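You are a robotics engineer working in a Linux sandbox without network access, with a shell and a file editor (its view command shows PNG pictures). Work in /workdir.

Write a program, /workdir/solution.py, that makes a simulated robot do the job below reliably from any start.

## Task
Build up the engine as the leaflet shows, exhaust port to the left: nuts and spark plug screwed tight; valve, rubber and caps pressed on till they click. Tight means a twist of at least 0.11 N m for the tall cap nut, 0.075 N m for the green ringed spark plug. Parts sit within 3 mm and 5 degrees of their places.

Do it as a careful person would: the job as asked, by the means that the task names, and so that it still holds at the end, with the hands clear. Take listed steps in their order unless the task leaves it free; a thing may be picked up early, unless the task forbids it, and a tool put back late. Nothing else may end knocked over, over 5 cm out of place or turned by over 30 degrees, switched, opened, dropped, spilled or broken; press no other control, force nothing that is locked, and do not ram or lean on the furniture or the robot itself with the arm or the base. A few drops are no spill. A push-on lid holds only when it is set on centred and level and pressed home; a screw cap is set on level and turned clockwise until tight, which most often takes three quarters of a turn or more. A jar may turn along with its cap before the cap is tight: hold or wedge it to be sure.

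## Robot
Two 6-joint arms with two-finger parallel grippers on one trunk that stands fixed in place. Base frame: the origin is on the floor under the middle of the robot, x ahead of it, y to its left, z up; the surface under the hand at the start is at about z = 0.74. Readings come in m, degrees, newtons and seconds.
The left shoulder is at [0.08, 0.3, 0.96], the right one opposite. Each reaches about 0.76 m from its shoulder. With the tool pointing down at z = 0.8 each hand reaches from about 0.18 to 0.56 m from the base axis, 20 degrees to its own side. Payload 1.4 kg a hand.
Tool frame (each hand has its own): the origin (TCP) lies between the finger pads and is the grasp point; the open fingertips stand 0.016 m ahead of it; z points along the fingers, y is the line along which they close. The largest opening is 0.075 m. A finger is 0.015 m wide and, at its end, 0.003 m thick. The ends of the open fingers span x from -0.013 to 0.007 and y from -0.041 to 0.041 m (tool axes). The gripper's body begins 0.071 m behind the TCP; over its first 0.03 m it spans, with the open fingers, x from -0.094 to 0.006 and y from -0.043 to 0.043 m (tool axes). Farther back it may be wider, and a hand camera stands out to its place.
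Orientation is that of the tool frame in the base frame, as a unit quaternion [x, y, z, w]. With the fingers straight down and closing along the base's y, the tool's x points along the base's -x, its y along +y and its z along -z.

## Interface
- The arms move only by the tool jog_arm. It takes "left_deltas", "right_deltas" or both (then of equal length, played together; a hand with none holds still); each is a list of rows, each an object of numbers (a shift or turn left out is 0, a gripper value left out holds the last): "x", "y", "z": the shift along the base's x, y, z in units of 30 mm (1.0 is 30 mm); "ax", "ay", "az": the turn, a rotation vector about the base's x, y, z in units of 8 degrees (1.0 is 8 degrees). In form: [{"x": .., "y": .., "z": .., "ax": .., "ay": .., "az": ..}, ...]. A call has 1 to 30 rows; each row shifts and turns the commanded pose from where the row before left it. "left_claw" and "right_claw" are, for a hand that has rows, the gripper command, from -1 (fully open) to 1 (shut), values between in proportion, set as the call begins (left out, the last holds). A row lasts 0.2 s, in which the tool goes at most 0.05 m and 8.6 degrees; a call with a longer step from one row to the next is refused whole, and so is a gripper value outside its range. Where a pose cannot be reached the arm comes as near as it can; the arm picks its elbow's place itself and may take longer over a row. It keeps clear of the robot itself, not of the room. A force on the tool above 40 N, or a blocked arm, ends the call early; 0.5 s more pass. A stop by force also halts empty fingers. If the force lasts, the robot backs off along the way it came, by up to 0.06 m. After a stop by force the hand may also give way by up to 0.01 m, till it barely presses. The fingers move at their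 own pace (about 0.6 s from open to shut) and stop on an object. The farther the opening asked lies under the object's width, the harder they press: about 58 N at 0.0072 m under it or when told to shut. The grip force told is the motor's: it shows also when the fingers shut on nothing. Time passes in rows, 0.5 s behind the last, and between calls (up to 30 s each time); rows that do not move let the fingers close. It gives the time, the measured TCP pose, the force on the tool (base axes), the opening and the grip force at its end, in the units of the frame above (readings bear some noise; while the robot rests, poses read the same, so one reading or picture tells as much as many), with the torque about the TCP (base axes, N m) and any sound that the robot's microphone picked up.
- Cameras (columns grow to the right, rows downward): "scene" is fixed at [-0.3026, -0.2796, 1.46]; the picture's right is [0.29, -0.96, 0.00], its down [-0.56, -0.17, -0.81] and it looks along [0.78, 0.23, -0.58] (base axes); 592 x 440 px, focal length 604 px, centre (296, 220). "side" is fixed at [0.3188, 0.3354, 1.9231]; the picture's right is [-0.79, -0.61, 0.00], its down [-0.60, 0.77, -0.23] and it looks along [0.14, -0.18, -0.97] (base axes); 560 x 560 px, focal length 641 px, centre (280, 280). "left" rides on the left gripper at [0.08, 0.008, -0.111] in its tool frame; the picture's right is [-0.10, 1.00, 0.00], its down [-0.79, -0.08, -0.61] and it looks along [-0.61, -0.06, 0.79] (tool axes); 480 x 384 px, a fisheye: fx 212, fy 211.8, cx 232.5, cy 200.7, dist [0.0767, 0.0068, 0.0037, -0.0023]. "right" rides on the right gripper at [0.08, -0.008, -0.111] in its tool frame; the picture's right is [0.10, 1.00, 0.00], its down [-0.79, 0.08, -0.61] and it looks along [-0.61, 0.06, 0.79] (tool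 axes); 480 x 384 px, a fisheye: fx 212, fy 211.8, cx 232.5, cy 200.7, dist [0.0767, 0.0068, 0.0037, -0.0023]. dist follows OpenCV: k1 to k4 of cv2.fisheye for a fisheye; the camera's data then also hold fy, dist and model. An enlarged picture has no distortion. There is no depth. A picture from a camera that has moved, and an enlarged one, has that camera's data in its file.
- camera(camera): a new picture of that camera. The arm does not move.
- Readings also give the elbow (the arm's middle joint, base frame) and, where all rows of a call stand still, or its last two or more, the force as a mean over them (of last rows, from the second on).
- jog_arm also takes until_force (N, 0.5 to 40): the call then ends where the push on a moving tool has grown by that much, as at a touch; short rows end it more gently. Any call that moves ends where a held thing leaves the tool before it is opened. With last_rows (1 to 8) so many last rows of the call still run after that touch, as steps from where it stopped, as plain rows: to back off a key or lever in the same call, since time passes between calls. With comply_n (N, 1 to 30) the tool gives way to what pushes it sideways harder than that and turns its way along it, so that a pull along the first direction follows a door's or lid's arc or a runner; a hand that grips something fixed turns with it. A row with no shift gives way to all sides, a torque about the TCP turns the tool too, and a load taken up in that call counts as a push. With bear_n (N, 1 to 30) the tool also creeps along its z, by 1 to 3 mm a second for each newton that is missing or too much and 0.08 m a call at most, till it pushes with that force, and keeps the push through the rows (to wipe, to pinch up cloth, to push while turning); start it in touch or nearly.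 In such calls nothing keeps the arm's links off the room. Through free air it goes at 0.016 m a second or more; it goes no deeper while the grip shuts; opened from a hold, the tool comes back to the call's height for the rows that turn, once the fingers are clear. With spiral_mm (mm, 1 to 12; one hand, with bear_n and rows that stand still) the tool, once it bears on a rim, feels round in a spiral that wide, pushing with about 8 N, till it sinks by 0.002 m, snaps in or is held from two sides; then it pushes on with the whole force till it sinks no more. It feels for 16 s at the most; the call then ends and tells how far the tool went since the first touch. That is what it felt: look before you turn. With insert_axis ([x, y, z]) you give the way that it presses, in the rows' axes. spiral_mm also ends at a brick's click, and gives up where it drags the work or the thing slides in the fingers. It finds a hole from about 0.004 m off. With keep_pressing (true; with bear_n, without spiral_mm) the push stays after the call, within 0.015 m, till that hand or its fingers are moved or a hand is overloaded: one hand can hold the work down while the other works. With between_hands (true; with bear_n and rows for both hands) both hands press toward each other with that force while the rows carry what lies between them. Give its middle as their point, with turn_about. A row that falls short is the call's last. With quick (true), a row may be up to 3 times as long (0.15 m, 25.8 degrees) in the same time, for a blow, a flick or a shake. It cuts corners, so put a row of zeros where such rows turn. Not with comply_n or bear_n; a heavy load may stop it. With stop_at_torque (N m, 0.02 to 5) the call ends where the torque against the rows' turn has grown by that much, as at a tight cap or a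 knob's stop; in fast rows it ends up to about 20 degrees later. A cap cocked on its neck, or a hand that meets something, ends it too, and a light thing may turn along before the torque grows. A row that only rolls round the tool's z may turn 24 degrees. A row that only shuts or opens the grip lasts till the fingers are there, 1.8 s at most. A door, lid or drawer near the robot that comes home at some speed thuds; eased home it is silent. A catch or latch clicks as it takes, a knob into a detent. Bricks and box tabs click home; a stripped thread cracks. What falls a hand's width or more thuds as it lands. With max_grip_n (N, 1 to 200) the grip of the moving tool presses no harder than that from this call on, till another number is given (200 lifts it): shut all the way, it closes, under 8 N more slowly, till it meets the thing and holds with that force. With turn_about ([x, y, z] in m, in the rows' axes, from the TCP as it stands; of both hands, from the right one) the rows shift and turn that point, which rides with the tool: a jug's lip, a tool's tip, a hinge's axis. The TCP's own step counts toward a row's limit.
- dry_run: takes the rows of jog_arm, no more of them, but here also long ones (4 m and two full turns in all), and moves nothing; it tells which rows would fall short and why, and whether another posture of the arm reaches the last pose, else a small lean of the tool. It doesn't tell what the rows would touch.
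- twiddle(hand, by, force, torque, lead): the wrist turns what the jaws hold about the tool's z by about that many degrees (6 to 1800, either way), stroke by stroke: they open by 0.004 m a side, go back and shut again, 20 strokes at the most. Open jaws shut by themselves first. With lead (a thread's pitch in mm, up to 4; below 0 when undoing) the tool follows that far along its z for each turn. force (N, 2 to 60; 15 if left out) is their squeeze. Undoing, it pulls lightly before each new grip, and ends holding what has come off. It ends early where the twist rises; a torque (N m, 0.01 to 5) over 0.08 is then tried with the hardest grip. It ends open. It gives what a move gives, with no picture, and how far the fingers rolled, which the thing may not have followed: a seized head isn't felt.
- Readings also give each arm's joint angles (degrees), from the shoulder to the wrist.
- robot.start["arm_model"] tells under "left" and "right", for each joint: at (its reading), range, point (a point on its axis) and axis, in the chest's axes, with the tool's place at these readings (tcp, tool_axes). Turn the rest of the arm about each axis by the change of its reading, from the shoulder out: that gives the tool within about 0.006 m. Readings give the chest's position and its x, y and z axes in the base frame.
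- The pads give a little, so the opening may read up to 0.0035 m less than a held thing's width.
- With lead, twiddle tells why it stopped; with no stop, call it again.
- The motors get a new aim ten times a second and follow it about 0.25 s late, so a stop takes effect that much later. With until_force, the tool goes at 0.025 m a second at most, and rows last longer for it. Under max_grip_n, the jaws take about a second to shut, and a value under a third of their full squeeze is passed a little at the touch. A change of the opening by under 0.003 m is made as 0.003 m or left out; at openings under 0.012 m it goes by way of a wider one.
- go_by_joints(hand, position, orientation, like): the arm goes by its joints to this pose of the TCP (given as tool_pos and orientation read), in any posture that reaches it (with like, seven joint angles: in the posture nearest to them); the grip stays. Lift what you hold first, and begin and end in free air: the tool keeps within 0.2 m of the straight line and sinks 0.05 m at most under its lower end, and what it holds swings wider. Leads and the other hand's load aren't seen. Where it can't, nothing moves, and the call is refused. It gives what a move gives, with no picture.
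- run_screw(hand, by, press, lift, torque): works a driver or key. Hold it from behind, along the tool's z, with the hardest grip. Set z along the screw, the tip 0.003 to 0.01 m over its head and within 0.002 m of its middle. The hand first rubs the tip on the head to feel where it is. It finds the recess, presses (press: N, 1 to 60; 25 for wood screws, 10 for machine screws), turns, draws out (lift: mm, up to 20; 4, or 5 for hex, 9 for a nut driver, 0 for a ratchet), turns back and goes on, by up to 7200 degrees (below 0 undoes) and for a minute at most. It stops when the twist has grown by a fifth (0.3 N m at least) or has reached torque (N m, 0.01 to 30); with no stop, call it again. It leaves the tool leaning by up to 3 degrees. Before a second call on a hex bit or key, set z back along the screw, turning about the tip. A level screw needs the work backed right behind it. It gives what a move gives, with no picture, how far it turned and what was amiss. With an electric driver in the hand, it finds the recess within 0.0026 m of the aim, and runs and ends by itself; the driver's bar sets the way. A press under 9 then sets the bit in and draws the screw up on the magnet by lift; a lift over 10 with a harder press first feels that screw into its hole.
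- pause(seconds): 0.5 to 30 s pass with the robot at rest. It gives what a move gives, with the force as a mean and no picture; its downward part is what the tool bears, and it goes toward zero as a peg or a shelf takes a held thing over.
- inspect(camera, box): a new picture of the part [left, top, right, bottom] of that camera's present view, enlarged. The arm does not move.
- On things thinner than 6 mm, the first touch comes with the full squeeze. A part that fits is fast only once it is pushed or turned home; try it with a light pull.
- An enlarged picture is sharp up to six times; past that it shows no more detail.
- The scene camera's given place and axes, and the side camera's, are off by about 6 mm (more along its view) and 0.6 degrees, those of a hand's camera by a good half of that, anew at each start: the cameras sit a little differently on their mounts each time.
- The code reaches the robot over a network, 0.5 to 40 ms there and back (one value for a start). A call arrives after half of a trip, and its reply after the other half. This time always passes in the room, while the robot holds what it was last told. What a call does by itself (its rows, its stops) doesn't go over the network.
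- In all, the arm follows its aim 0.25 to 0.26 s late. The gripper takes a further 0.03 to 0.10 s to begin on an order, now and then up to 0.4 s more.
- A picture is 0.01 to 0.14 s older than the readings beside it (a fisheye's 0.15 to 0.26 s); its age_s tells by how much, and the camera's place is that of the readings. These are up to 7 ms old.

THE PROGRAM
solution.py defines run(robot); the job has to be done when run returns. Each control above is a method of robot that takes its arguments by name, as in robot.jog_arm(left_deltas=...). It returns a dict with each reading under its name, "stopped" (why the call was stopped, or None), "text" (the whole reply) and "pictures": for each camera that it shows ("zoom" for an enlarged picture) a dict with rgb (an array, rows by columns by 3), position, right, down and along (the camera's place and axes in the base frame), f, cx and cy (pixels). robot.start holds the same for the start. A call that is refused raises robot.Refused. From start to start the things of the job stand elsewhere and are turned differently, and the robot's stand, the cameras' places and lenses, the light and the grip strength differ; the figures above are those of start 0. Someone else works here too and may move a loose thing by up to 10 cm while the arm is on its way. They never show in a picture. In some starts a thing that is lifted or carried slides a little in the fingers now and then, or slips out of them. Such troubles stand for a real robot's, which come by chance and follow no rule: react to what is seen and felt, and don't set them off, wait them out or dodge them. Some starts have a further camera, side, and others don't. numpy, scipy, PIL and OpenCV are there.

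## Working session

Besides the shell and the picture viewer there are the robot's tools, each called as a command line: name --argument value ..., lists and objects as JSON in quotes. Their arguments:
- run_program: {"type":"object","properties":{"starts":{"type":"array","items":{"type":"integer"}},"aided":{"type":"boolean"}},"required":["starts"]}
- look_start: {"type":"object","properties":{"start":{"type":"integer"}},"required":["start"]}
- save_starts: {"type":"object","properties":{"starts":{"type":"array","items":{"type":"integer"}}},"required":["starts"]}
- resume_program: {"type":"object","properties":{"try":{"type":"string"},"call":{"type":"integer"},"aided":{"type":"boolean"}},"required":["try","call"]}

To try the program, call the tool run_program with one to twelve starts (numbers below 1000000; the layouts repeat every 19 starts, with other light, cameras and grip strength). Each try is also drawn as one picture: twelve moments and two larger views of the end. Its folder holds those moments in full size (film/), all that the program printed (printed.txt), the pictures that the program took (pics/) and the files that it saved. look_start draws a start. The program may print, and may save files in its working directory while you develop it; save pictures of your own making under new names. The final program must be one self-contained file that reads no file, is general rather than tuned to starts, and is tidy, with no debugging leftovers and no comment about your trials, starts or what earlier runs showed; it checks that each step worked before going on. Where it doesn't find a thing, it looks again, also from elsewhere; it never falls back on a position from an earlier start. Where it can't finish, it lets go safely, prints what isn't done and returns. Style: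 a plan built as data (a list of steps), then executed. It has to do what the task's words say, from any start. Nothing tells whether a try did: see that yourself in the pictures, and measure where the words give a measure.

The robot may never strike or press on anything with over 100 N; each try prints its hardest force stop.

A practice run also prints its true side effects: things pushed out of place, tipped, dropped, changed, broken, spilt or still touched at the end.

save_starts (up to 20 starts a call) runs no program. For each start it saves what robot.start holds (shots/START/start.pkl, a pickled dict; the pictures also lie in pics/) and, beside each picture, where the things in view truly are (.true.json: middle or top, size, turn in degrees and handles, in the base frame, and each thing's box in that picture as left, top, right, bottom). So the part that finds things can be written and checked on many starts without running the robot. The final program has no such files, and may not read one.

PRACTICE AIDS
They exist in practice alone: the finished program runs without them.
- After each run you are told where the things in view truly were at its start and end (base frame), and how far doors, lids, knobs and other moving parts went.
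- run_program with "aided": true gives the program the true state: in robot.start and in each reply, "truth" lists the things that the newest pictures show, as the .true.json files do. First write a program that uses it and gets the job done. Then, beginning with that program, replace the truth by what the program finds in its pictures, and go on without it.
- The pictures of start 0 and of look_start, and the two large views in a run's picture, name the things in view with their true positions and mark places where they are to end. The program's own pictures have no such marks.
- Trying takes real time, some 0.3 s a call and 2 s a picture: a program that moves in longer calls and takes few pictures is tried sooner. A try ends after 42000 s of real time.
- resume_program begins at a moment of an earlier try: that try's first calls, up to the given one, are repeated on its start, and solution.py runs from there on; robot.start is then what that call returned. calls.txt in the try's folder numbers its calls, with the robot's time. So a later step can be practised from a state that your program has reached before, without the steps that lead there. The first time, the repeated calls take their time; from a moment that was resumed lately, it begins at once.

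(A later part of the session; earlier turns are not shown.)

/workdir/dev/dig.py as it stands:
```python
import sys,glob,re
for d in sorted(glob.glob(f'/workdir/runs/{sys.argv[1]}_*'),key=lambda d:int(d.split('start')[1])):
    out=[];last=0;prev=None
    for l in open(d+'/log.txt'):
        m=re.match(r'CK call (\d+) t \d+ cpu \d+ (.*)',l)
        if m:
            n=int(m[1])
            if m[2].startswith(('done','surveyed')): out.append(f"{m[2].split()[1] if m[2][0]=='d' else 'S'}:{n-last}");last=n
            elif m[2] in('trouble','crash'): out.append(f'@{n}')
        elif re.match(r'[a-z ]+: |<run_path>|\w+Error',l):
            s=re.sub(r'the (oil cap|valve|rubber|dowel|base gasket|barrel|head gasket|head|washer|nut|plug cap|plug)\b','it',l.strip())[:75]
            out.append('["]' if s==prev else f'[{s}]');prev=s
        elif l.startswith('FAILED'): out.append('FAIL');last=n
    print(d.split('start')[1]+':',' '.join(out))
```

run_program --starts '[38,58,41,61,62,44,46,50,71,72,54,74]'

```text
start 38: the program ran to its end; ended at 3392 s after 2205 calls; force stops 0; side effects: none; picture: runs/073_start38/film.png
truly, at the start (base frame, m): base gasket middle [0.546, 0.226, 0.755], turned -135.0 degrees; copper head gasket middle [0.631, 0.312, 0.755], turned -135.0 degrees; finned barrel middle [0.677, 0.128, 0.777], turned -108.0 degrees; cylinder head middle [0.797, 0.244, 0.756], turned -70.0 degrees; hollow dowel middle [0.549, 0.329, 0.748], turned 131.0 degrees; hollow dowel middle [0.577, -0.137, 0.748], turned -74.0 degrees; thick washer middle [0.412, 0.118, 0.756], turned -135.0 degrees; thick washer middle [0.377, 0.083, 0.756], turned -135.0 degrees; thick washer middle [0.342, 0.047, 0.756], turned -135.0 degrees; thick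 washer middle [0.306, 0.012, 0.756], turned -135.0 degrees; tall cap nut middle [0.446, 0.052, 0.754], turned 167.0 degrees; tall cap nut middle [0.337, 0.097, 0.747], turned -22.0 degrees; tall cap nut middle [0.412, 0.011, 0.754], turned 81.0 degrees; tall cap nut middle [0.253, -0.034, 0.752], turned -47.0 degrees; green ringed spark plug middle [0.323, -0.139, 0.757], turned -135.0 degrees; plug cap middle [0.477, -0.206, 0.75], turned 31.0 degrees
truly, at the end (base frame, m): base gasket middle [0.494, -0.057, 0.833], turned -135.0 degrees; copper head gasket middle [0.494, -0.056, 0.898], turned -135.0 degrees; finned barrel middle [0.503, -0.049, 0.86], turned -135.0 degrees; cylinder head middle [0.495, -0.057, 0.915], turned -135.0 degrees; hollow dowel middle [0.495, -0.016, 0.835], turned 94.0 degrees; thick washer middle [0.536, -0.057, 0.912], turned 168.0 degrees; thick washer middle [0.454, -0.057, 0.912], turned -70.0 degrees; thick washer middle [0.495, -0.098, 0.912], turned -61.0 degrees; thick washer middle [0.495, -0.016, 0.912], turned 156.0 degrees; tall cap nut middle [0.495, -0.016, 0.926], turned 59.0 degrees; tall cap nut middle [0.536, -0.057, 0.926], turned 101.0 degrees; tall cap nut middle [0.495, -0.098, 0.926], turned 111.0 degrees; tall cap nut middle [0.454, -0.057, 0.926], turned 55.0 degrees; green ringed spark plug middle [0.495, -0.057, 0.934], turned -137.0 degrees; plug cap middle [0.495, -0.057, 0.962], turned -151.0 degrees; reed valve middle [0.434, -0.117, 0.824], turned -135.0 degrees
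CK call 2202 t 3385 cpu 316 done 19 plug cap
END 19 []

start 58: the program ran to its end; ended at 3460 s after 2369 calls; force stops 0; side effects: none; picture: runs/073_start58/film.png
truly, at the start (base frame, m): base gasket middle [0.28, 0.121, 0.755], turned -85.0 degrees; copper head gasket middle [0.269, 0.241, 0.755], turned -85.0 degrees; finned barrel middle [0.415, 0.088, 0.777], turned -66.0 degrees; cylinder head middle [0.431, 0.293, 0.756], turned -84.0 degrees; hollow dowel middle [0.527, -0.141, 0.748], turned -106.0 degrees; hollow dowel middle [0.515, -0.236, 0.748], turned 165.0 degrees; thick washer middle [0.2, -0.032, 0.756], turned -92.0 degrees; thick washer middle [0.199, -0.082, 0.756], turned -92.0 degrees; thick washer middle [0.197, -0.132, 0.756], turned -92.0 degrees; thick washer middle [0.196, -0.182, 0.756], turned -92.0 degrees; tall cap nut middle [0.31, 0.04, 0.747], turned -117.0 degrees; tall cap nut middle [0.268, -0.111, 0.754], turned 87.0 degrees; tall cap nut middle [0.33, -0.179, 0.753], turned 160.0 degrees; tall cap nut middle [0.238, -0.184, 0.761], turned -92.0 degrees; green ringed spark plug middle [0.359, -0.291, 0.751], turned -48.0 degrees; plug cap middle [0.526, -0.278, 0.75], turned -17.0 degrees
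truly, at the end (base frame, m): base gasket middle [0.39, -0.091, 0.833], turned 90.0 degrees; copper head gasket middle [0.39, -0.09, 0.898], turned 179.0 degrees; finned barrel middle [0.39, -0.079, 0.86], turned -91.0 degrees; cylinder head middle [0.39, -0.09, 0.915], turned -90.0 degrees; hollow dowel middle [0.419, -0.119, 0.835], turned -109.0 degrees; hollow dowel middle [0.361, -0.061, 0.835], turned 97.0 degrees; thick washer middle [0.419, -0.06, 0.912], turned -61.0 degrees; thick washer middle [0.361, -0.119, 0.912], turned 173.0 degrees; thick washer middle [0.419, -0.118, 0.912], turned -14.0 degrees; thick washer middle [0.361, -0.061, 0.912], turned 39.0 degrees; tall cap nut middle [0.361, -0.119, 0.926], turned 170.0 degrees; tall cap nut middle [0.419, -0.119, 0.926], turned 58.0 degrees; tall cap nut middle [0.419, -0.061, 0.926], turned 62.0 degrees; tall cap nut middle [0.361, -0.061, 0.926], turned -28.0 degrees; green ringed spark plug middle [0.39, -0.09, 0.934], turned 179.0 degrees; plug cap middle [0.39, -0.09, 0.962], turned 170.0 degrees
CK call 2366 t 3454 cpu 335 done 19 plug cap
END 19 []

start 41: the program ran to its end; ended at 4334 s after 2842 calls; force stops 0; side effects: none; picture: runs/073_start41/film.png
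truly, at the start (base frame, m): base gasket middle [0.545, 0.183, 0.755], turned -135.0 degrees; copper head gasket middle [0.629, 0.268, 0.755], turned -135.0 degrees; finned barrel middle [0.611, 0.067, 0.777], turned 57.0 degrees; cylinder head middle [0.796, 0.238, 0.756], turned 16.0 degrees; hollow dowel middle [0.53, 0.286, 0.748], turned -59.0 degrees; hollow dowel middle [0.425, -0.334, 0.748], turned -166.0 degrees; thick washer middle [0.412, 0.118, 0.756], turned -135.0 degrees; thick washer middle [0.377, 0.083, 0.756], turned -135.0 degrees; thick washer middle [0.342, 0.047, 0.756], turned -135.0 degrees; thick washer middle [0.306, 0.012, 0.756], turned -135.0 degrees; tall cap nut middle [0.476, 0.084, 0.754], turned 12.0 degrees; tall cap nut middle [0.377, 0.161, 0.747], turned -179.0 degrees; tall cap nut middle [0.371, 0.018, 0.761], turned -135.0 degrees; tall cap nut middle [0.294, 0.071, 0.747], turned 97.0 degrees; green ringed spark plug middle [0.469, -0.172, 0.756], turned -149.0 degrees; plug cap middle [0.373, -0.232, 0.75], turned 113.0 degrees
truly, at the end (base frame, m): base gasket middle [0.494, -0.056, 0.833], turned -135.0 degrees; copper head gasket middle [0.624, 0.232, 0.755], turned -130.0 degrees; finned barrel middle [0.503, -0.049, 0.86], turned -135.0 degrees; cylinder head middle [0.495, -0.056, 0.913], turned 45.0 degrees; hollow dowel middle [0.495, -0.015, 0.835], turned -106.0 degrees; hollow dowel middle [0.495, -0.097, 0.835], turned 179.0 degrees; thick washer middle [0.536, -0.056, 0.911], turned -59.0 degrees; thick washer middle [0.454, -0.057, 0.911], turned -72.0 degrees; thick washer middle [0.495, -0.097, 0.911], turned -66.0 degrees; thick washer middle [0.495, -0.016, 0.911], turned 160.0 degrees; tall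 cap nut middle [0.495, -0.016, 0.925], turned -71.0 degrees; tall cap nut middle [0.536, -0.057, 0.925], turned -106.0 degrees; tall cap nut middle [0.495, -0.098, 0.925], turned 54.0 degrees; tall cap nut middle [0.454, -0.057, 0.925], turned -116.0 degrees; green ringed spark plug middle [0.495, -0.056, 0.933], turned -148.0 degrees; plug cap middle [0.495, -0.056, 0.961], turned -70.0 degrees
CK call 2840 t 4329 cpu 373 done 19 plug cap
END 19 [(7, 'head gasket')]

start 61: the program ran to its end; ended at 623 s after 528 calls; force stops 0; side effects: engine barrel is still touched; picture: runs/073_start61/film.png
truly, at the start (base frame, m): base gasket middle [0.569, 0.177, 0.755], turned -125.0 degrees; copper head gasket middle [0.637, 0.275, 0.755], turned -125.0 degrees; finned barrel middle [0.659, -0.001, 0.777], turned -9.0 degrees; cylinder head middle [0.751, 0.141, 0.756], turned -94.0 degrees; hollow dowel middle [0.561, 0.042, 0.748], turned -7.0 degrees; hollow dowel middle [0.341, 0.056, 0.748], turned 175.0 degrees; thick washer middle [0.448, 0.083, 0.756], turned -135.0 degrees; thick washer middle [0.412, 0.047, 0.756], turned -135.0 degrees; thick washer middle [0.377, 0.012, 0.756], turned -135.0 degrees; thick washer middle [0.342, -0.023, 0.756], turned -135.0 degrees; tall cap nut middle [0.433, 0.14, 0.747], turned 21.0 degrees; tall cap nut middle [0.442, 0.018, 0.761], turned -135.0 degrees; tall cap nut middle [0.421, -0.037, 0.754], turned -42.0 degrees; tall cap nut middle [0.373, -0.082, 0.754], turned -158.0 degrees; green ringed spark plug middle [0.326, -0.17, 0.75], turned 35.0 degrees; plug cap middle [0.509, -0.366, 0.75], turned -61.0 degrees
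truly, at the end (base frame, m): base gasket middle [0.53, -0.092, 0.833], turned -135.0 degrees; copper head gasket middle [0.637, 0.275, 0.755], turned -125.0 degrees; finned barrel middle [0.629, 0.032, 0.781], turned -18.0 degrees; cylinder head middle [0.751, 0.141, 0.756], turned -94.0 degrees; hollow dowel middle [0.53, -0.133, 0.835], turned 1.0 degrees; hollow dowel middle [0.53, -0.051, 0.835], turned -170.0 degrees; thick washer middle [0.448, 0.083, 0.756], turned -135.0 degrees; thick washer middle [0.412, 0.047, 0.756], turned -135.0 degrees; thick washer middle [0.377, 0.012, 0.756], turned -135.0 degrees; thick washer middle [0.342, -0.023, 0.756], turned -135.0 degrees; tall cap nut middle [0.433, 0.14, 0.747], turned 21.0 degrees; tall cap nut middle [0.442, 0.018, 0.761], turned -135.0 degrees; tall cap nut middle [0.421, -0.037, 0.754], turned -42.0 degrees; tall cap nut middle [0.373, -0.082, 0.754], turned -158.0 degrees; green ringed spark plug middle [0.326, -0.17, 0.75], turned 35.0 degrees; plug cap middle [0.509, -0.366, 0.75], turned -61.0 degrees
<run_path>.Trouble: the left arm was stopped: stopped in row 5 (left hand): the arm was blocked; the commanded pose is now the measured one
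CK call 528 t 623 cpu 94 crash

start 62: the program ran to its end; ended at 3513 s after 2314 calls; force stops 0; side effects: none; picture: runs/073_start62/film.png
truly, at the start (base frame, m): base gasket middle [0.587, 0.174, 0.755], turned -144.0 degrees; copper head gasket middle [0.684, 0.245, 0.755], turned -144.0 degrees; finned barrel middle [0.633, -0.012, 0.777], turned -121.0 degrees; cylinder head middle [0.759, 0.124, 0.756], turned 81.0 degrees; hollow dowel middle [0.257, -0.061, 0.748], turned -103.0 degrees; hollow dowel middle [0.55, -0.25, 0.748], turned 63.0 degrees; thick washer middle [0.448, 0.083, 0.756], turned -135.0 degrees; thick washer middle [0.412, 0.047, 0.756], turned -135.0 degrees; thick washer middle [0.377, 0.012, 0.756], turned -135.0 degrees; thick washer middle [0.342, -0.023, 0.756], turned -135.0 degrees; tall cap nut middle [0.513, 0.073, 0.754], turned 154.0 degrees; tall cap nut middle [0.483, -0.014, 0.747], turned -33.0 degrees; tall cap nut middle [0.329, 0.041, 0.747], turned -77.0 degrees; tall cap nut middle [0.384, -0.076, 0.754], turned -83.0 degrees; green ringed spark plug middle [0.502, -0.309, 0.75], turned -168.0 degrees; plug cap middle [0.213, -0.22, 0.75], turned -144.0 degrees
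truly, at the end (base frame, m): base gasket middle [0.531, -0.092, 0.833], turned -135.0 degrees; copper head gasket middle [0.531, -0.092, 0.898], turned -136.0 degrees; finned barrel middle [0.538, -0.084, 0.86], turned -135.0 degrees; cylinder head middle [0.531, -0.092, 0.915], turned 45.0 degrees; hollow dowel middle [0.53, -0.051, 0.835], turned -75.0 degrees; thick washer middle [0.572, -0.092, 0.912], turned -84.0 degrees; thick washer middle [0.49, -0.092, 0.912], turned -63.0 degrees; thick washer middle [0.531, -0.133, 0.912], turned -60.0 degrees; thick washer middle [0.53, -0.051, 0.912], turned -81.0 degrees; tall cap nut middle [0.489, -0.092, 0.926], turned 52.0 degrees; tall cap nut middle [0.53, -0.051, 0.926], turned 73.0 degrees; tall cap nut middle [0.571, -0.092, 0.926], turned 131.0 degrees; tall cap nut middle [0.53, -0.133, 0.926], turned 27.0 degrees; green ringed spark plug middle [0.531, -0.092, 0.934], turned 136.0 degrees; plug cap middle [0.531, -0.092, 0.962], turned -117.0 degrees; reed valve middle [0.47, -0.153, 0.824], turned 45.0 degrees
CK call 2311 t 3506 cpu 277 done 19 plug cap
END 19 []

start 44: the program ran to its end; ended at 3225 s after 2166 calls; force stops 1, the hardest at 45 N; side effects: none; picture: runs/073_start44/film.png
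truly, at the start (base frame, m): base gasket middle [0.515, 0.145, 0.755], turned -140.0 degrees; copper head gasket middle [0.606, 0.223, 0.755], turned -140.0 degrees; finned barrel middle [0.597, -0.013, 0.777], turned 123.0 degrees; cylinder head middle [0.759, 0.074, 0.756], turned -122.0 degrees; thick washer middle [0.412, 0.047, 0.756], turned -135.0 degrees; thick washer middle [0.377, 0.012, 0.756], turned -135.0 degrees; thick washer middle [0.342, -0.023, 0.756], turned -135.0 degrees; thick washer middle [0.306, -0.059, 0.756], turned -135.0 degrees; tall cap nut middle [0.442, 0.018, 0.761], turned -135.0 degrees; tall cap nut middle [0.407, -0.018, 0.761], turned -135.0 degrees; tall cap nut middle [0.371, -0.053, 0.761], turned -135.0 degrees; tall cap nut middle [0.287, -0.153, 0.747], turned 59.0 degrees; green ringed spark plug middle [0.266, -0.195, 0.75], turned 88.0 degrees; plug cap middle [0.522, -0.4, 0.75], turned -20.0 degrees; reed valve middle [0.553, -0.252, 0.762], turned -102.0 degrees; inlet rubber middle [0.468, -0.33, 0.755], turned 23.0 degrees
truly, at the end (base frame, m): base gasket middle [0.495, -0.127, 0.833], turned -134.0 degrees; copper head gasket middle [0.495, -0.127, 0.898], turned -136.0 degrees; finned barrel middle [0.503, -0.12, 0.86], turned -135.0 degrees; cylinder head middle [0.495, -0.127, 0.915], turned -135.0 degrees; thick washer middle [0.537, -0.127, 0.912], turned -43.0 degrees; thick washer middle [0.454, -0.127, 0.912], turned -68.0 degrees; thick washer middle [0.495, -0.168, 0.912], turned -63.0 degrees; thick washer middle [0.495, -0.086, 0.912], turned -52.0 degrees; tall cap nut middle [0.536, -0.127, 0.926], turned -155.0 degrees; tall cap nut middle [0.495, -0.086, 0.926], turned -152.0 degrees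; tall cap nut middle [0.495, -0.168, 0.926], turned -168.0 degrees; tall cap nut middle [0.454, -0.127, 0.926], turned 66.0 degrees; green ringed spark plug middle [0.495, -0.127, 0.934], turned -136.0 degrees; plug cap middle [0.495, -0.127, 0.962], turned -178.0 degrees; reed valve middle [0.434, -0.188, 0.824], turned -135.0 degrees; inlet rubber middle [0.434, -0.188, 0.851], turned -35.0 degrees
CK call 2162 t 3216 cpu 281 done 19 plug cap
END 19 []

start 46: the program did not end by itself; ended at 3224 s after 2172 calls; force stops 0; side effects: engine plug is still touched; picture: runs/073_start46/film.png
truly, at the start (base frame, m): base gasket middle [0.35, 0.105, 0.755], turned -90.0 degrees; copper head gasket middle [0.35, 0.225, 0.755], turned -90.0 degrees; finned barrel middle [0.497, 0.145, 0.777], turned -171.0 degrees; cylinder head middle [0.499, 0.273, 0.756], turned 177.0 degrees; hollow dowel middle [0.404, 0.351, 0.748], turned -37.0 degrees; hollow dowel middle [0.309, -0.278, 0.748], turned -175.0 degrees; thick washer middle [0.308, -0.025, 0.756], turned -90.0 degrees; thick washer middle [0.308, -0.075, 0.756], turned -90.0 degrees; thick washer middle [0.308, -0.125, 0.756], turned -90.0 degrees; thick washer middle [0.308, -0.175, 0.756], turned -90.0 degrees; tall cap nut middle [0.375, 0.021, 0.754], turned 75.0 degrees; tall cap nut middle [0.383, -0.041, 0.754], turned 119.0 degrees; tall cap nut middle [0.399, -0.147, 0.746], turned 152.0 degrees; tall cap nut middle [0.277, -0.209, 0.746], turned -179.0 degrees; green ringed spark plug middle [0.396, -0.234, 0.749], turned 178.0 degrees; plug cap middle [0.372, -0.317, 0.75], turned -109.0 degrees
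truly, at the end (base frame, m): base gasket middle [0.489, -0.09, 0.833], turned -89.0 degrees; copper head gasket middle [0.49, -0.091, 0.898], turned -90.0 degrees; finned barrel middle [0.49, -0.079, 0.86], turned -90.0 degrees; cylinder head middle [0.49, -0.09, 0.915], turned -91.0 degrees; hollow dowel middle [0.461, -0.061, 0.835], turned -79.0 degrees; hollow dowel middle [0.519, -0.119, 0.835], turned 179.0 degrees; thick washer middle [0.519, -0.062, 0.912], turned -59.0 degrees; thick washer middle [0.461, -0.119, 0.912], turned -31.0 degrees; thick washer middle [0.519, -0.119, 0.912], turned 7.0 degrees; thick washer middle [0.461, -0.062, 0.912], turned 1.0 degrees; tall cap nut middle [0.461, -0.061, 0.926], turned 118.0 degrees; tall cap nut middle [0.519, -0.119, 0.926], turned 117.0 degrees; tall cap nut middle [0.461, -0.119, 0.926], turned -173.0 degrees; tall cap nut middle [0.519, -0.061, 0.926], turned 72.0 degrees; green ringed spark plug middle [0.49, -0.09, 0.938], turned 151.0 degrees; plug cap middle [0.372, -0.317, 0.75], turned -109.0 degrees

start 50: the program ran to its end; ended at 3154 s after 2064 calls; force stops 0; side effects: none; picture: runs/073_start50/film.png
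truly, at the start (base frame, m): base gasket middle [0.228, 0.459, 0.755], turned -92.0 degrees; copper head gasket middle [0.232, 0.579, 0.755], turned -92.0 degrees; finned barrel middle [0.387, 0.444, 0.777], turned -144.0 degrees; cylinder head middle [0.406, 0.645, 0.756], turned -53.0 degrees; hollow dowel middle [0.526, 0.463, 0.748], turned -106.0 degrees; hollow dowel middle [0.301, 0.166, 0.748], turned -42.0 degrees; thick washer middle [0.208, 0.325, 0.756], turned -90.0 degrees; thick washer middle [0.208, 0.275, 0.756], turned -90.0 degrees; thick washer middle [0.208, 0.225, 0.756], turned -90.0 degrees; thick washer middle [0.208, 0.175, 0.756], turned -90.0 degrees; tall cap nut middle [0.309, 0.323, 0.75], turned 44.0 degrees; tall cap nut middle [0.301, 0.264, 0.747], turned -36.0 degrees; tall cap nut middle [0.25, 0.225, 0.761], turned -90.0 degrees; tall cap nut middle [0.195, 0.059, 0.747], turned -110.0 degrees; green ringed spark plug middle [0.619, 0.011, 0.75], turned 100.0 degrees; plug cap middle [0.234, 0.003, 0.75], turned 139.0 degrees
truly, at the end (base frame, m): base gasket middle [0.39, 0.26, 0.833], turned -90.0 degrees; copper head gasket middle [0.39, 0.261, 0.898], turned -90.0 degrees; finned barrel middle [0.39, 0.27, 0.86], turned -91.0 degrees; cylinder head middle [0.391, 0.259, 0.915], turned -90.0 degrees; hollow dowel middle [0.419, 0.231, 0.835], turned -82.0 degrees; thick washer middle [0.361, 0.231, 0.912], turned 5.0 degrees; thick washer middle [0.208, 0.274, 0.756], turned -90.0 degrees; thick washer middle [0.419, 0.231, 0.912], turned 56.0 degrees; thick washer middle [0.361, 0.289, 0.912], turned -12.0 degrees; tall cap nut middle [0.361, 0.289, 0.926], turned 28.0 degrees; tall cap nut middle [0.295, 0.274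, 0.747], turned -6.0 degrees; tall cap nut middle [0.419, 0.231, 0.926], turned -140.0 degrees; tall cap nut middle [0.361, 0.231, 0.926], turned 85.0 degrees; green ringed spark plug middle [0.391, 0.259, 0.934], turned -119.0 degrees; plug cap middle [0.391, 0.259, 0.962], turned -109.0 degrees; reed valve middle [0.39, 0.174, 0.824], turned 90.0 degrees
CK call 2061 t 3144 cpu 421 done 19 plug cap
END 19 [(12, 'washer'), (16, 'nut')]

start 71: the program ran to its end; ended at 3836 s after 2564 calls; force stops 0; side effects: none; picture: runs/073_start71/film.png
truly, at the start (base frame, m): base gasket middle [0.521, 0.106, 0.755], turned -141.0 degrees; copper head gasket middle [0.615, 0.182, 0.755], turned -141.0 degrees; finned barrel middle [0.652, 0.009, 0.777], turned -103.0 degrees; cylinder head middle [0.77, 0.098, 0.756], turned 45.0 degrees; hollow dowel middle [0.677, 0.29, 0.748], turned -165.0 degrees; hollow dowel middle [0.547, -0.214, 0.748], turned 101.0 degrees; thick washer middle [0.382, 0.042, 0.756], turned -138.0 degrees; thick washer middle [0.345, 0.008, 0.756], turned -138.0 degrees; thick washer middle [0.308, -0.025, 0.756], turned -138.0 degrees; thick washer middle [0.27, -0.059, 0.756], turned -138.0 degrees; tall cap nut middle [0.583, -0.11, 0.753], turned -104.0 degrees; tall cap nut middle [0.416, -0.053, 0.746], turned -73.0 degrees; tall cap nut middle [0.39, -0.111, 0.75], turned 50.0 degrees; tall cap nut middle [0.314, -0.115, 0.754], turned 26.0 degrees; green ringed spark plug middle [0.395, -0.451, 0.749], turned -180.0 degrees; plug cap middle [0.465, -0.337, 0.75], turned -145.0 degrees
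truly, at the end (base frame, m): base gasket middle [0.494, -0.128, 0.833], turned -135.0 degrees; copper head gasket middle [0.568, 0.142, 0.755], turned -105.0 degrees; finned barrel middle [0.502, -0.12, 0.86], turned -135.0 degrees; cylinder head middle [0.494, -0.128, 0.913], turned 45.0 degrees; hollow dowel middle [0.495, -0.086, 0.835], turned 151.0 degrees; hollow dowel middle [0.495, -0.168, 0.835], turned 78.0 degrees; thick washer middle [0.536, -0.127, 0.911], turned -62.0 degrees; thick washer middle [0.495, -0.086, 0.911], turned 135.0 degrees; thick washer middle [0.495, -0.168, 0.911], turned 136.0 degrees; thick washer middle [0.454, -0.127, 0.911], turned 122.0 degrees; tall cap nut middle [0.536, -0.127, 0.925], turned -131.0 degrees; tall cap nut middle [0.495, -0.086, 0.925], turned 50.0 degrees; tall cap nut middle [0.495, -0.168, 0.925], turned -59.0 degrees; tall cap nut middle [0.454, -0.127, 0.925], turned -108.0 degrees; green ringed spark plug middle [0.494, -0.128, 0.933], turned -136.0 degrees; plug cap middle [0.494, -0.128, 0.961], turned 134.0 degrees
CK call 2562 t 3831 cpu 320 done 19 plug cap
END 19 [(7, 'head gasket')]

start 72: the program ran to its end; ended at 3235 s after 2180 calls; force stops 0; side effects: none; picture: runs/073_start72/film.png
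truly, at the start (base frame, m): base gasket middle [0.488, 0.161, 0.755], turned -136.0 degrees; copper head gasket middle [0.574, 0.244, 0.755], turned -136.0 degrees; finned barrel middle [0.596, 0.02, 0.777], turned 38.0 degrees; cylinder head middle [0.733, 0.165, 0.756], turned -20.0 degrees; hollow dowel middle [0.533, 0.07, 0.748], turned 50.0 degrees; hollow dowel middle [0.395, 0.058, 0.756], turned -108.0 degrees; thick washer middle [0.377, 0.083, 0.756], turned -135.0 degrees; thick washer middle [0.342, 0.047, 0.756], turned -135.0 degrees; thick washer middle [0.306, 0.012, 0.756], turned -135.0 degrees; thick washer middle [0.271, -0.023, 0.756], turned -135.0 degrees; tall cap nut middle [0.479, 0.054, 0.747], turned 40.0 degrees; tall cap nut middle [0.398, -0.002, 0.754], turned 63.0 degrees; tall cap nut middle [0.336, -0.018, 0.761], turned -135.0 degrees; tall cap nut middle [0.186, -0.09, 0.747], turned -40.0 degrees; green ringed spark plug middle [0.319, -0.358, 0.75], turned 125.0 degrees; plug cap middle [0.466, -0.219, 0.75], turned -110.0 degrees
truly, at the end (base frame, m): base gasket middle [0.46, -0.092, 0.833], turned -135.0 degrees; copper head gasket middle [0.459, -0.092, 0.898], turned -135.0 degrees; finned barrel middle [0.467, -0.099, 0.86], turned 134.0 degrees; cylinder head middle [0.46, -0.092, 0.915], turned -135.0 degrees; hollow dowel middle [0.46, -0.051, 0.835], turned 33.0 degrees; hollow dowel middle [0.46, -0.133, 0.835], turned -68.0 degrees; thick washer middle [0.501, -0.092, 0.912], turned -77.0 degrees; thick washer middle [0.418, -0.092, 0.912], turned -58.0 degrees; thick washer middle [0.46, -0.133, 0.912], turned -49.0 degrees; thick washer middle [0.459, -0.051, 0.912], turned 158.0 degrees; tall cap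 nut middle [0.501, -0.092, 0.926], turned -19.0 degrees; tall cap nut middle [0.46, -0.133, 0.926], turned 101.0 degrees; tall cap nut middle [0.46, -0.051, 0.926], turned -141.0 degrees; tall cap nut middle [0.419, -0.092, 0.926], turned 124.0 degrees; green ringed spark plug middle [0.46, -0.092, 0.934], turned 120.0 degrees; plug cap middle [0.46, -0.092, 0.962], turned -88.0 degrees
CK call 2177 t 3228 cpu 297 done 19 plug cap
END 19 []

start 54: the program ran to its end; ended at 4563 s after 3031 calls; force stops 1, the hardest at 65 N; side effects: none; picture: runs/073_start54/film.png
truly, at the start (base frame, m): base gasket middle [0.28, 0.164, 0.755], turned -97.0 degrees; copper head gasket middle [0.296, 0.283, 0.755], turned -97.0 degrees; finned barrel middle [0.44, 0.126, 0.777], turned 118.0 degrees; cylinder head middle [0.441, 0.286, 0.756], turned -80.0 degrees; hollow dowel middle [0.488, 0.005, 0.754], turned -15.0 degrees; hollow dowel middle [0.213, 0.069, 0.748], turned 175.0 degrees; thick washer middle [0.258, 0.025, 0.756], turned -90.0 degrees; thick washer middle [0.258, -0.025, 0.756], turned -90.0 degrees; thick washer middle [0.258, -0.075, 0.756], turned -90.0 degrees; thick washer middle [0.258, -0.125, 0.756], turned -90.0 degrees; tall cap nut middle [0.346, 0.045, 0.747], turned -179.0 degrees; tall cap nut middle [0.346, -0.067, 0.746], turned -166.0 degrees; tall cap nut middle [0.298, -0.101, 0.754], turned 91.0 degrees; tall cap nut middle [0.328, -0.135, 0.754], turned 5.0 degrees; green ringed spark plug middle [0.529, -0.198, 0.753], turned 0.0 degrees; plug cap middle [0.306, -0.273, 0.75], turned 166.0 degrees
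truly, at the end (base frame, m): base gasket middle [0.44, -0.04, 0.833], turned 179.0 degrees; copper head gasket middle [0.44, -0.041, 0.898], turned 180.0 degrees; finned barrel middle [0.44, -0.029, 0.86], turned -90.0 degrees; cylinder head middle [0.44, -0.04, 0.915], turned -91.0 degrees; hollow dowel middle [0.488, 0.005, 0.754], turned -15.0 degrees; hollow dowel middle [0.469, -0.069, 0.835], turned 124.0 degrees; thick washer middle [0.41, -0.069, 0.912], turned -36.0 degrees; thick washer middle [0.469, -0.011, 0.912], turned -17.0 degrees; thick washer middle [0.468, -0.069, 0.912], turned -125.0 degrees; thick washer middle [0.411, -0.01, 0.912], turned -56.0 degrees; tall cap nut middle [0.411, -0.069, 0.926], turned 74.0 degrees; tall cap nut middle [0.469, -0.011, 0.926], turned -152.0 degrees; tall cap nut middle [0.411, -0.011, 0.926], turned 153.0 degrees; tall cap nut middle [0.469, -0.069, 0.926], turned 137.0 degrees; green ringed spark plug middle [0.44, -0.04, 0.934], turned 150.0 degrees; plug cap middle [0.44, -0.04, 0.962], turned 139.0 degrees
CK call 3028 t 4556 cpu 409 done 19 plug cap
END 19 [(4, 'dowel')]

start 74: the program ran to its end; ended at 3933 s after 2711 calls; force stops 0; side effects: none; picture: runs/073_start74/film.png
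truly, at the start (base frame, m): base gasket middle [0.564, 0.176, 0.755], turned -132.0 degrees; copper head gasket middle [0.644, 0.265, 0.755], turned -132.0 degrees; finned barrel middle [0.657, 0.091, 0.777], turned -158.0 degrees; cylinder head middle [0.774, 0.239, 0.756], turned -49.0 degrees; hollow dowel middle [0.401, -0.021, 0.748], turned -176.0 degrees; hollow dowel middle [0.527, 0.095, 0.748], turned -114.0 degrees; thick washer middle [0.412, 0.118, 0.756], turned -135.0 degrees; thick washer middle [0.377, 0.083, 0.756], turned -135.0 degrees; thick washer middle [0.342, 0.047, 0.756], turned -135.0 degrees; thick washer middle [0.306, 0.012, 0.756], turned -135.0 degrees; tall cap nut middle [0.477, 0.206, 0.747], turned -99.0 degrees; tall cap nut middle [0.348, 0.102, 0.751], turned 20.0 degrees; tall cap nut middle [0.312, 0.087, 0.747], turned 65.0 degrees; tall cap nut middle [0.372, -0.077, 0.752], turned 137.0 degrees; green ringed spark plug middle [0.467, -0.225, 0.749], turned -10.0 degrees; plug cap middle [0.204, -0.087, 0.75], turned -151.0 degrees
truly, at the end (base frame, m): base gasket middle [0.495, -0.057, 0.833], turned -135.0 degrees; copper head gasket middle [0.495, -0.057, 0.898], turned -135.0 degrees; finned barrel middle [0.503, -0.049, 0.86], turned -135.0 degrees; cylinder head middle [0.495, -0.057, 0.915], turned -135.0 degrees; hollow dowel middle [0.495, -0.097, 0.835], turned -132.0 degrees; hollow dowel middle [0.495, -0.016, 0.835], turned -129.0 degrees; thick washer middle [0.535, -0.057, 0.912], turned -122.0 degrees; thick washer middle [0.495, -0.016, 0.912], turned -62.0 degrees; thick washer middle [0.494, -0.098, 0.912], turned -53.0 degrees; thick washer middle [0.454, -0.056, 0.912], turned 157.0 degrees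; tall cap nut middle [0.536, -0.057, 0.926], turned 134.0 degrees; tall cap nut middle [0.495, -0.016, 0.926], turned 36.0 degrees; tall cap nut middle [0.454, -0.057, 0.926], turned 56.0 degrees; tall cap nut middle [0.495, -0.098, 0.926], turned 164.0 degrees; green ringed spark plug middle [0.495, -0.057, 0.934], turned -135.0 degrees; plug cap middle [0.495, -0.057, 0.962], turned -116.0 degrees
CK call 2708 t 3925 cpu 323 done 19 plug cap
END 19 [(0, 'oil cap')]
```

```bash
cd /workdir; wc -l src/*.py; df -h /workdir | tail -1; du -sh runs 2>/dev/null; ls runs | tail -30; cd dev; python3 dig.py 073 | cut -c1-220 | head -120
```

```text
   279 src/a_geometry.py
   262 src/b_shapes.py
   301 src/c_vision.py
   154 src/d_linkage.py
   514 src/e_arm.py
   187 src/f_start.py
   529 src/g_parts.py
   267 src/gr_finder.py
   166 src/gs_survey.py
   534 src/h_skills.py
    24 src/i_plan.py
   308 src/j_job.py
  3525 total
/dev/vda        252G   16G   67G  19% /
14G	runs
069_start25
069_start28
069_start30
069_start33
069_start34
069_start36
069_start37
070_start39
070_start42
070_start43
070_start49
070_start52
070_start53
070_start55
070_start56
071_start42
071_start56
072_start52
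073_start38
073_start41
073_start44
073_start46
073_start50
073_start54
073_start58
073_start61
073_start62
073_start71
073_start72
073_start74
38: S:102 1:61 2:79 3:72 4:48 5:53 6:70 [barrel: it is not where it was] @499 [barrel: the left arm was stopped: stopped in row 9 (left hand): the held th] @521 7:144 8:80 9:121 10:46 11:64 12:48 13:68 14:239 15:184 16:2
41: S:103 1:66 2:60 3:60 4:82 5:50 6:75 7:179 [head gasket: the left arm was stopped: stopped in row 8 (left hand): the he] @697 [head gasket: the left arm was stopped: stopped in row 11 (left hand): the h] @734 [head ga
44: S:151 1:159 2:106 3:58 4:64 5:105 6:47 7:95 8:42 9:99 10:49 11:40 12:59 13:52 14:196 15:188 16:238 17:172 18:168 19:74
46: S:125 1:75 2:65 3:93 4:55 5:49 6:89 7:114 8:95 9:61 10:67 11:57 12:67 13:63 14:201 15:221 16:219 17:372
50: S:127 1:90 2:74 3:63 4:44 5:49 6:58 [barrel: the left arm was stopped: stopped in row 6 (left hand): the held th] @533 7:129 8:50 9:65 10:50 11:53 12:116 [washer: the right arm finds no free way] @979 ["] @989 ["] @9
54: S:133 1:89 2:71 3:76 4:158 [dowel: the left arm was stopped: stopped in row 4 (left hand): the force on] @540 [dowel: no dowel is to be found] @664 ["] @792 ["] @936 FAIL 6:69 7:146 8:120 9:76 10:50 11:59 12:83 13:51
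58: S:127 1:56 2:77 3:65 4:45 5:84 6:86 7:98 8:106 9:70 [washer: the right arm was stopped: out of reach] @820 10:62 11:90 12:82 13:70 14:221 15:210 16:213 [nut: the fingers have missed it] @1791 17:281 [plug: the right 
61: S:86 1:52 2:81 3:61 4:52 5:68 6:76 [barrel: the left arm was stopped: stopped in row 16 (left hand): the arm wa] @511 [barrel: the left arm was stopped: stopped in row 19 (left hand): the arm wa] @515 [barrel: the le
62: S:97 1:71 2:74 3:60 4:57 5:77 6:53 7:107 8:63 [head: the fingers have missed it] @681 9:105 10:48 11:61 12:43 13:169 14:207 [nut: the right arm was stopped: stopped in row 5 (right hand): the held thi] @1526 ["] @155
71: S:103 1:67 2:57 [rubber: the right arm was stopped: out of reach] @238 3:100 4:49 5:48 6:81 7:87 [head gasket: it has shifted in the fingers] @661 [head gasket: it cannot be made out over its seat] @712 ["] @803 ["] 
72: S:141 1:64 2:78 3:77 4:51 5:56 6:51 7:140 8:64 9:83 10:49 11:45 12:54 13:97 14:226 15:181 16:314 17:171 18:150 19:85
74: S:92 [oil cap: no oil cap is to be found] @266 ["] @387 ["] @488 ["] @599 FAIL 2:68 3:76 4:49 5:53 6:76 7:147 [head gasket: the left arm was stopped: stopped in row 6 (left hand): the he] 8:132 9:84 10:58 11:76 12:57
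```

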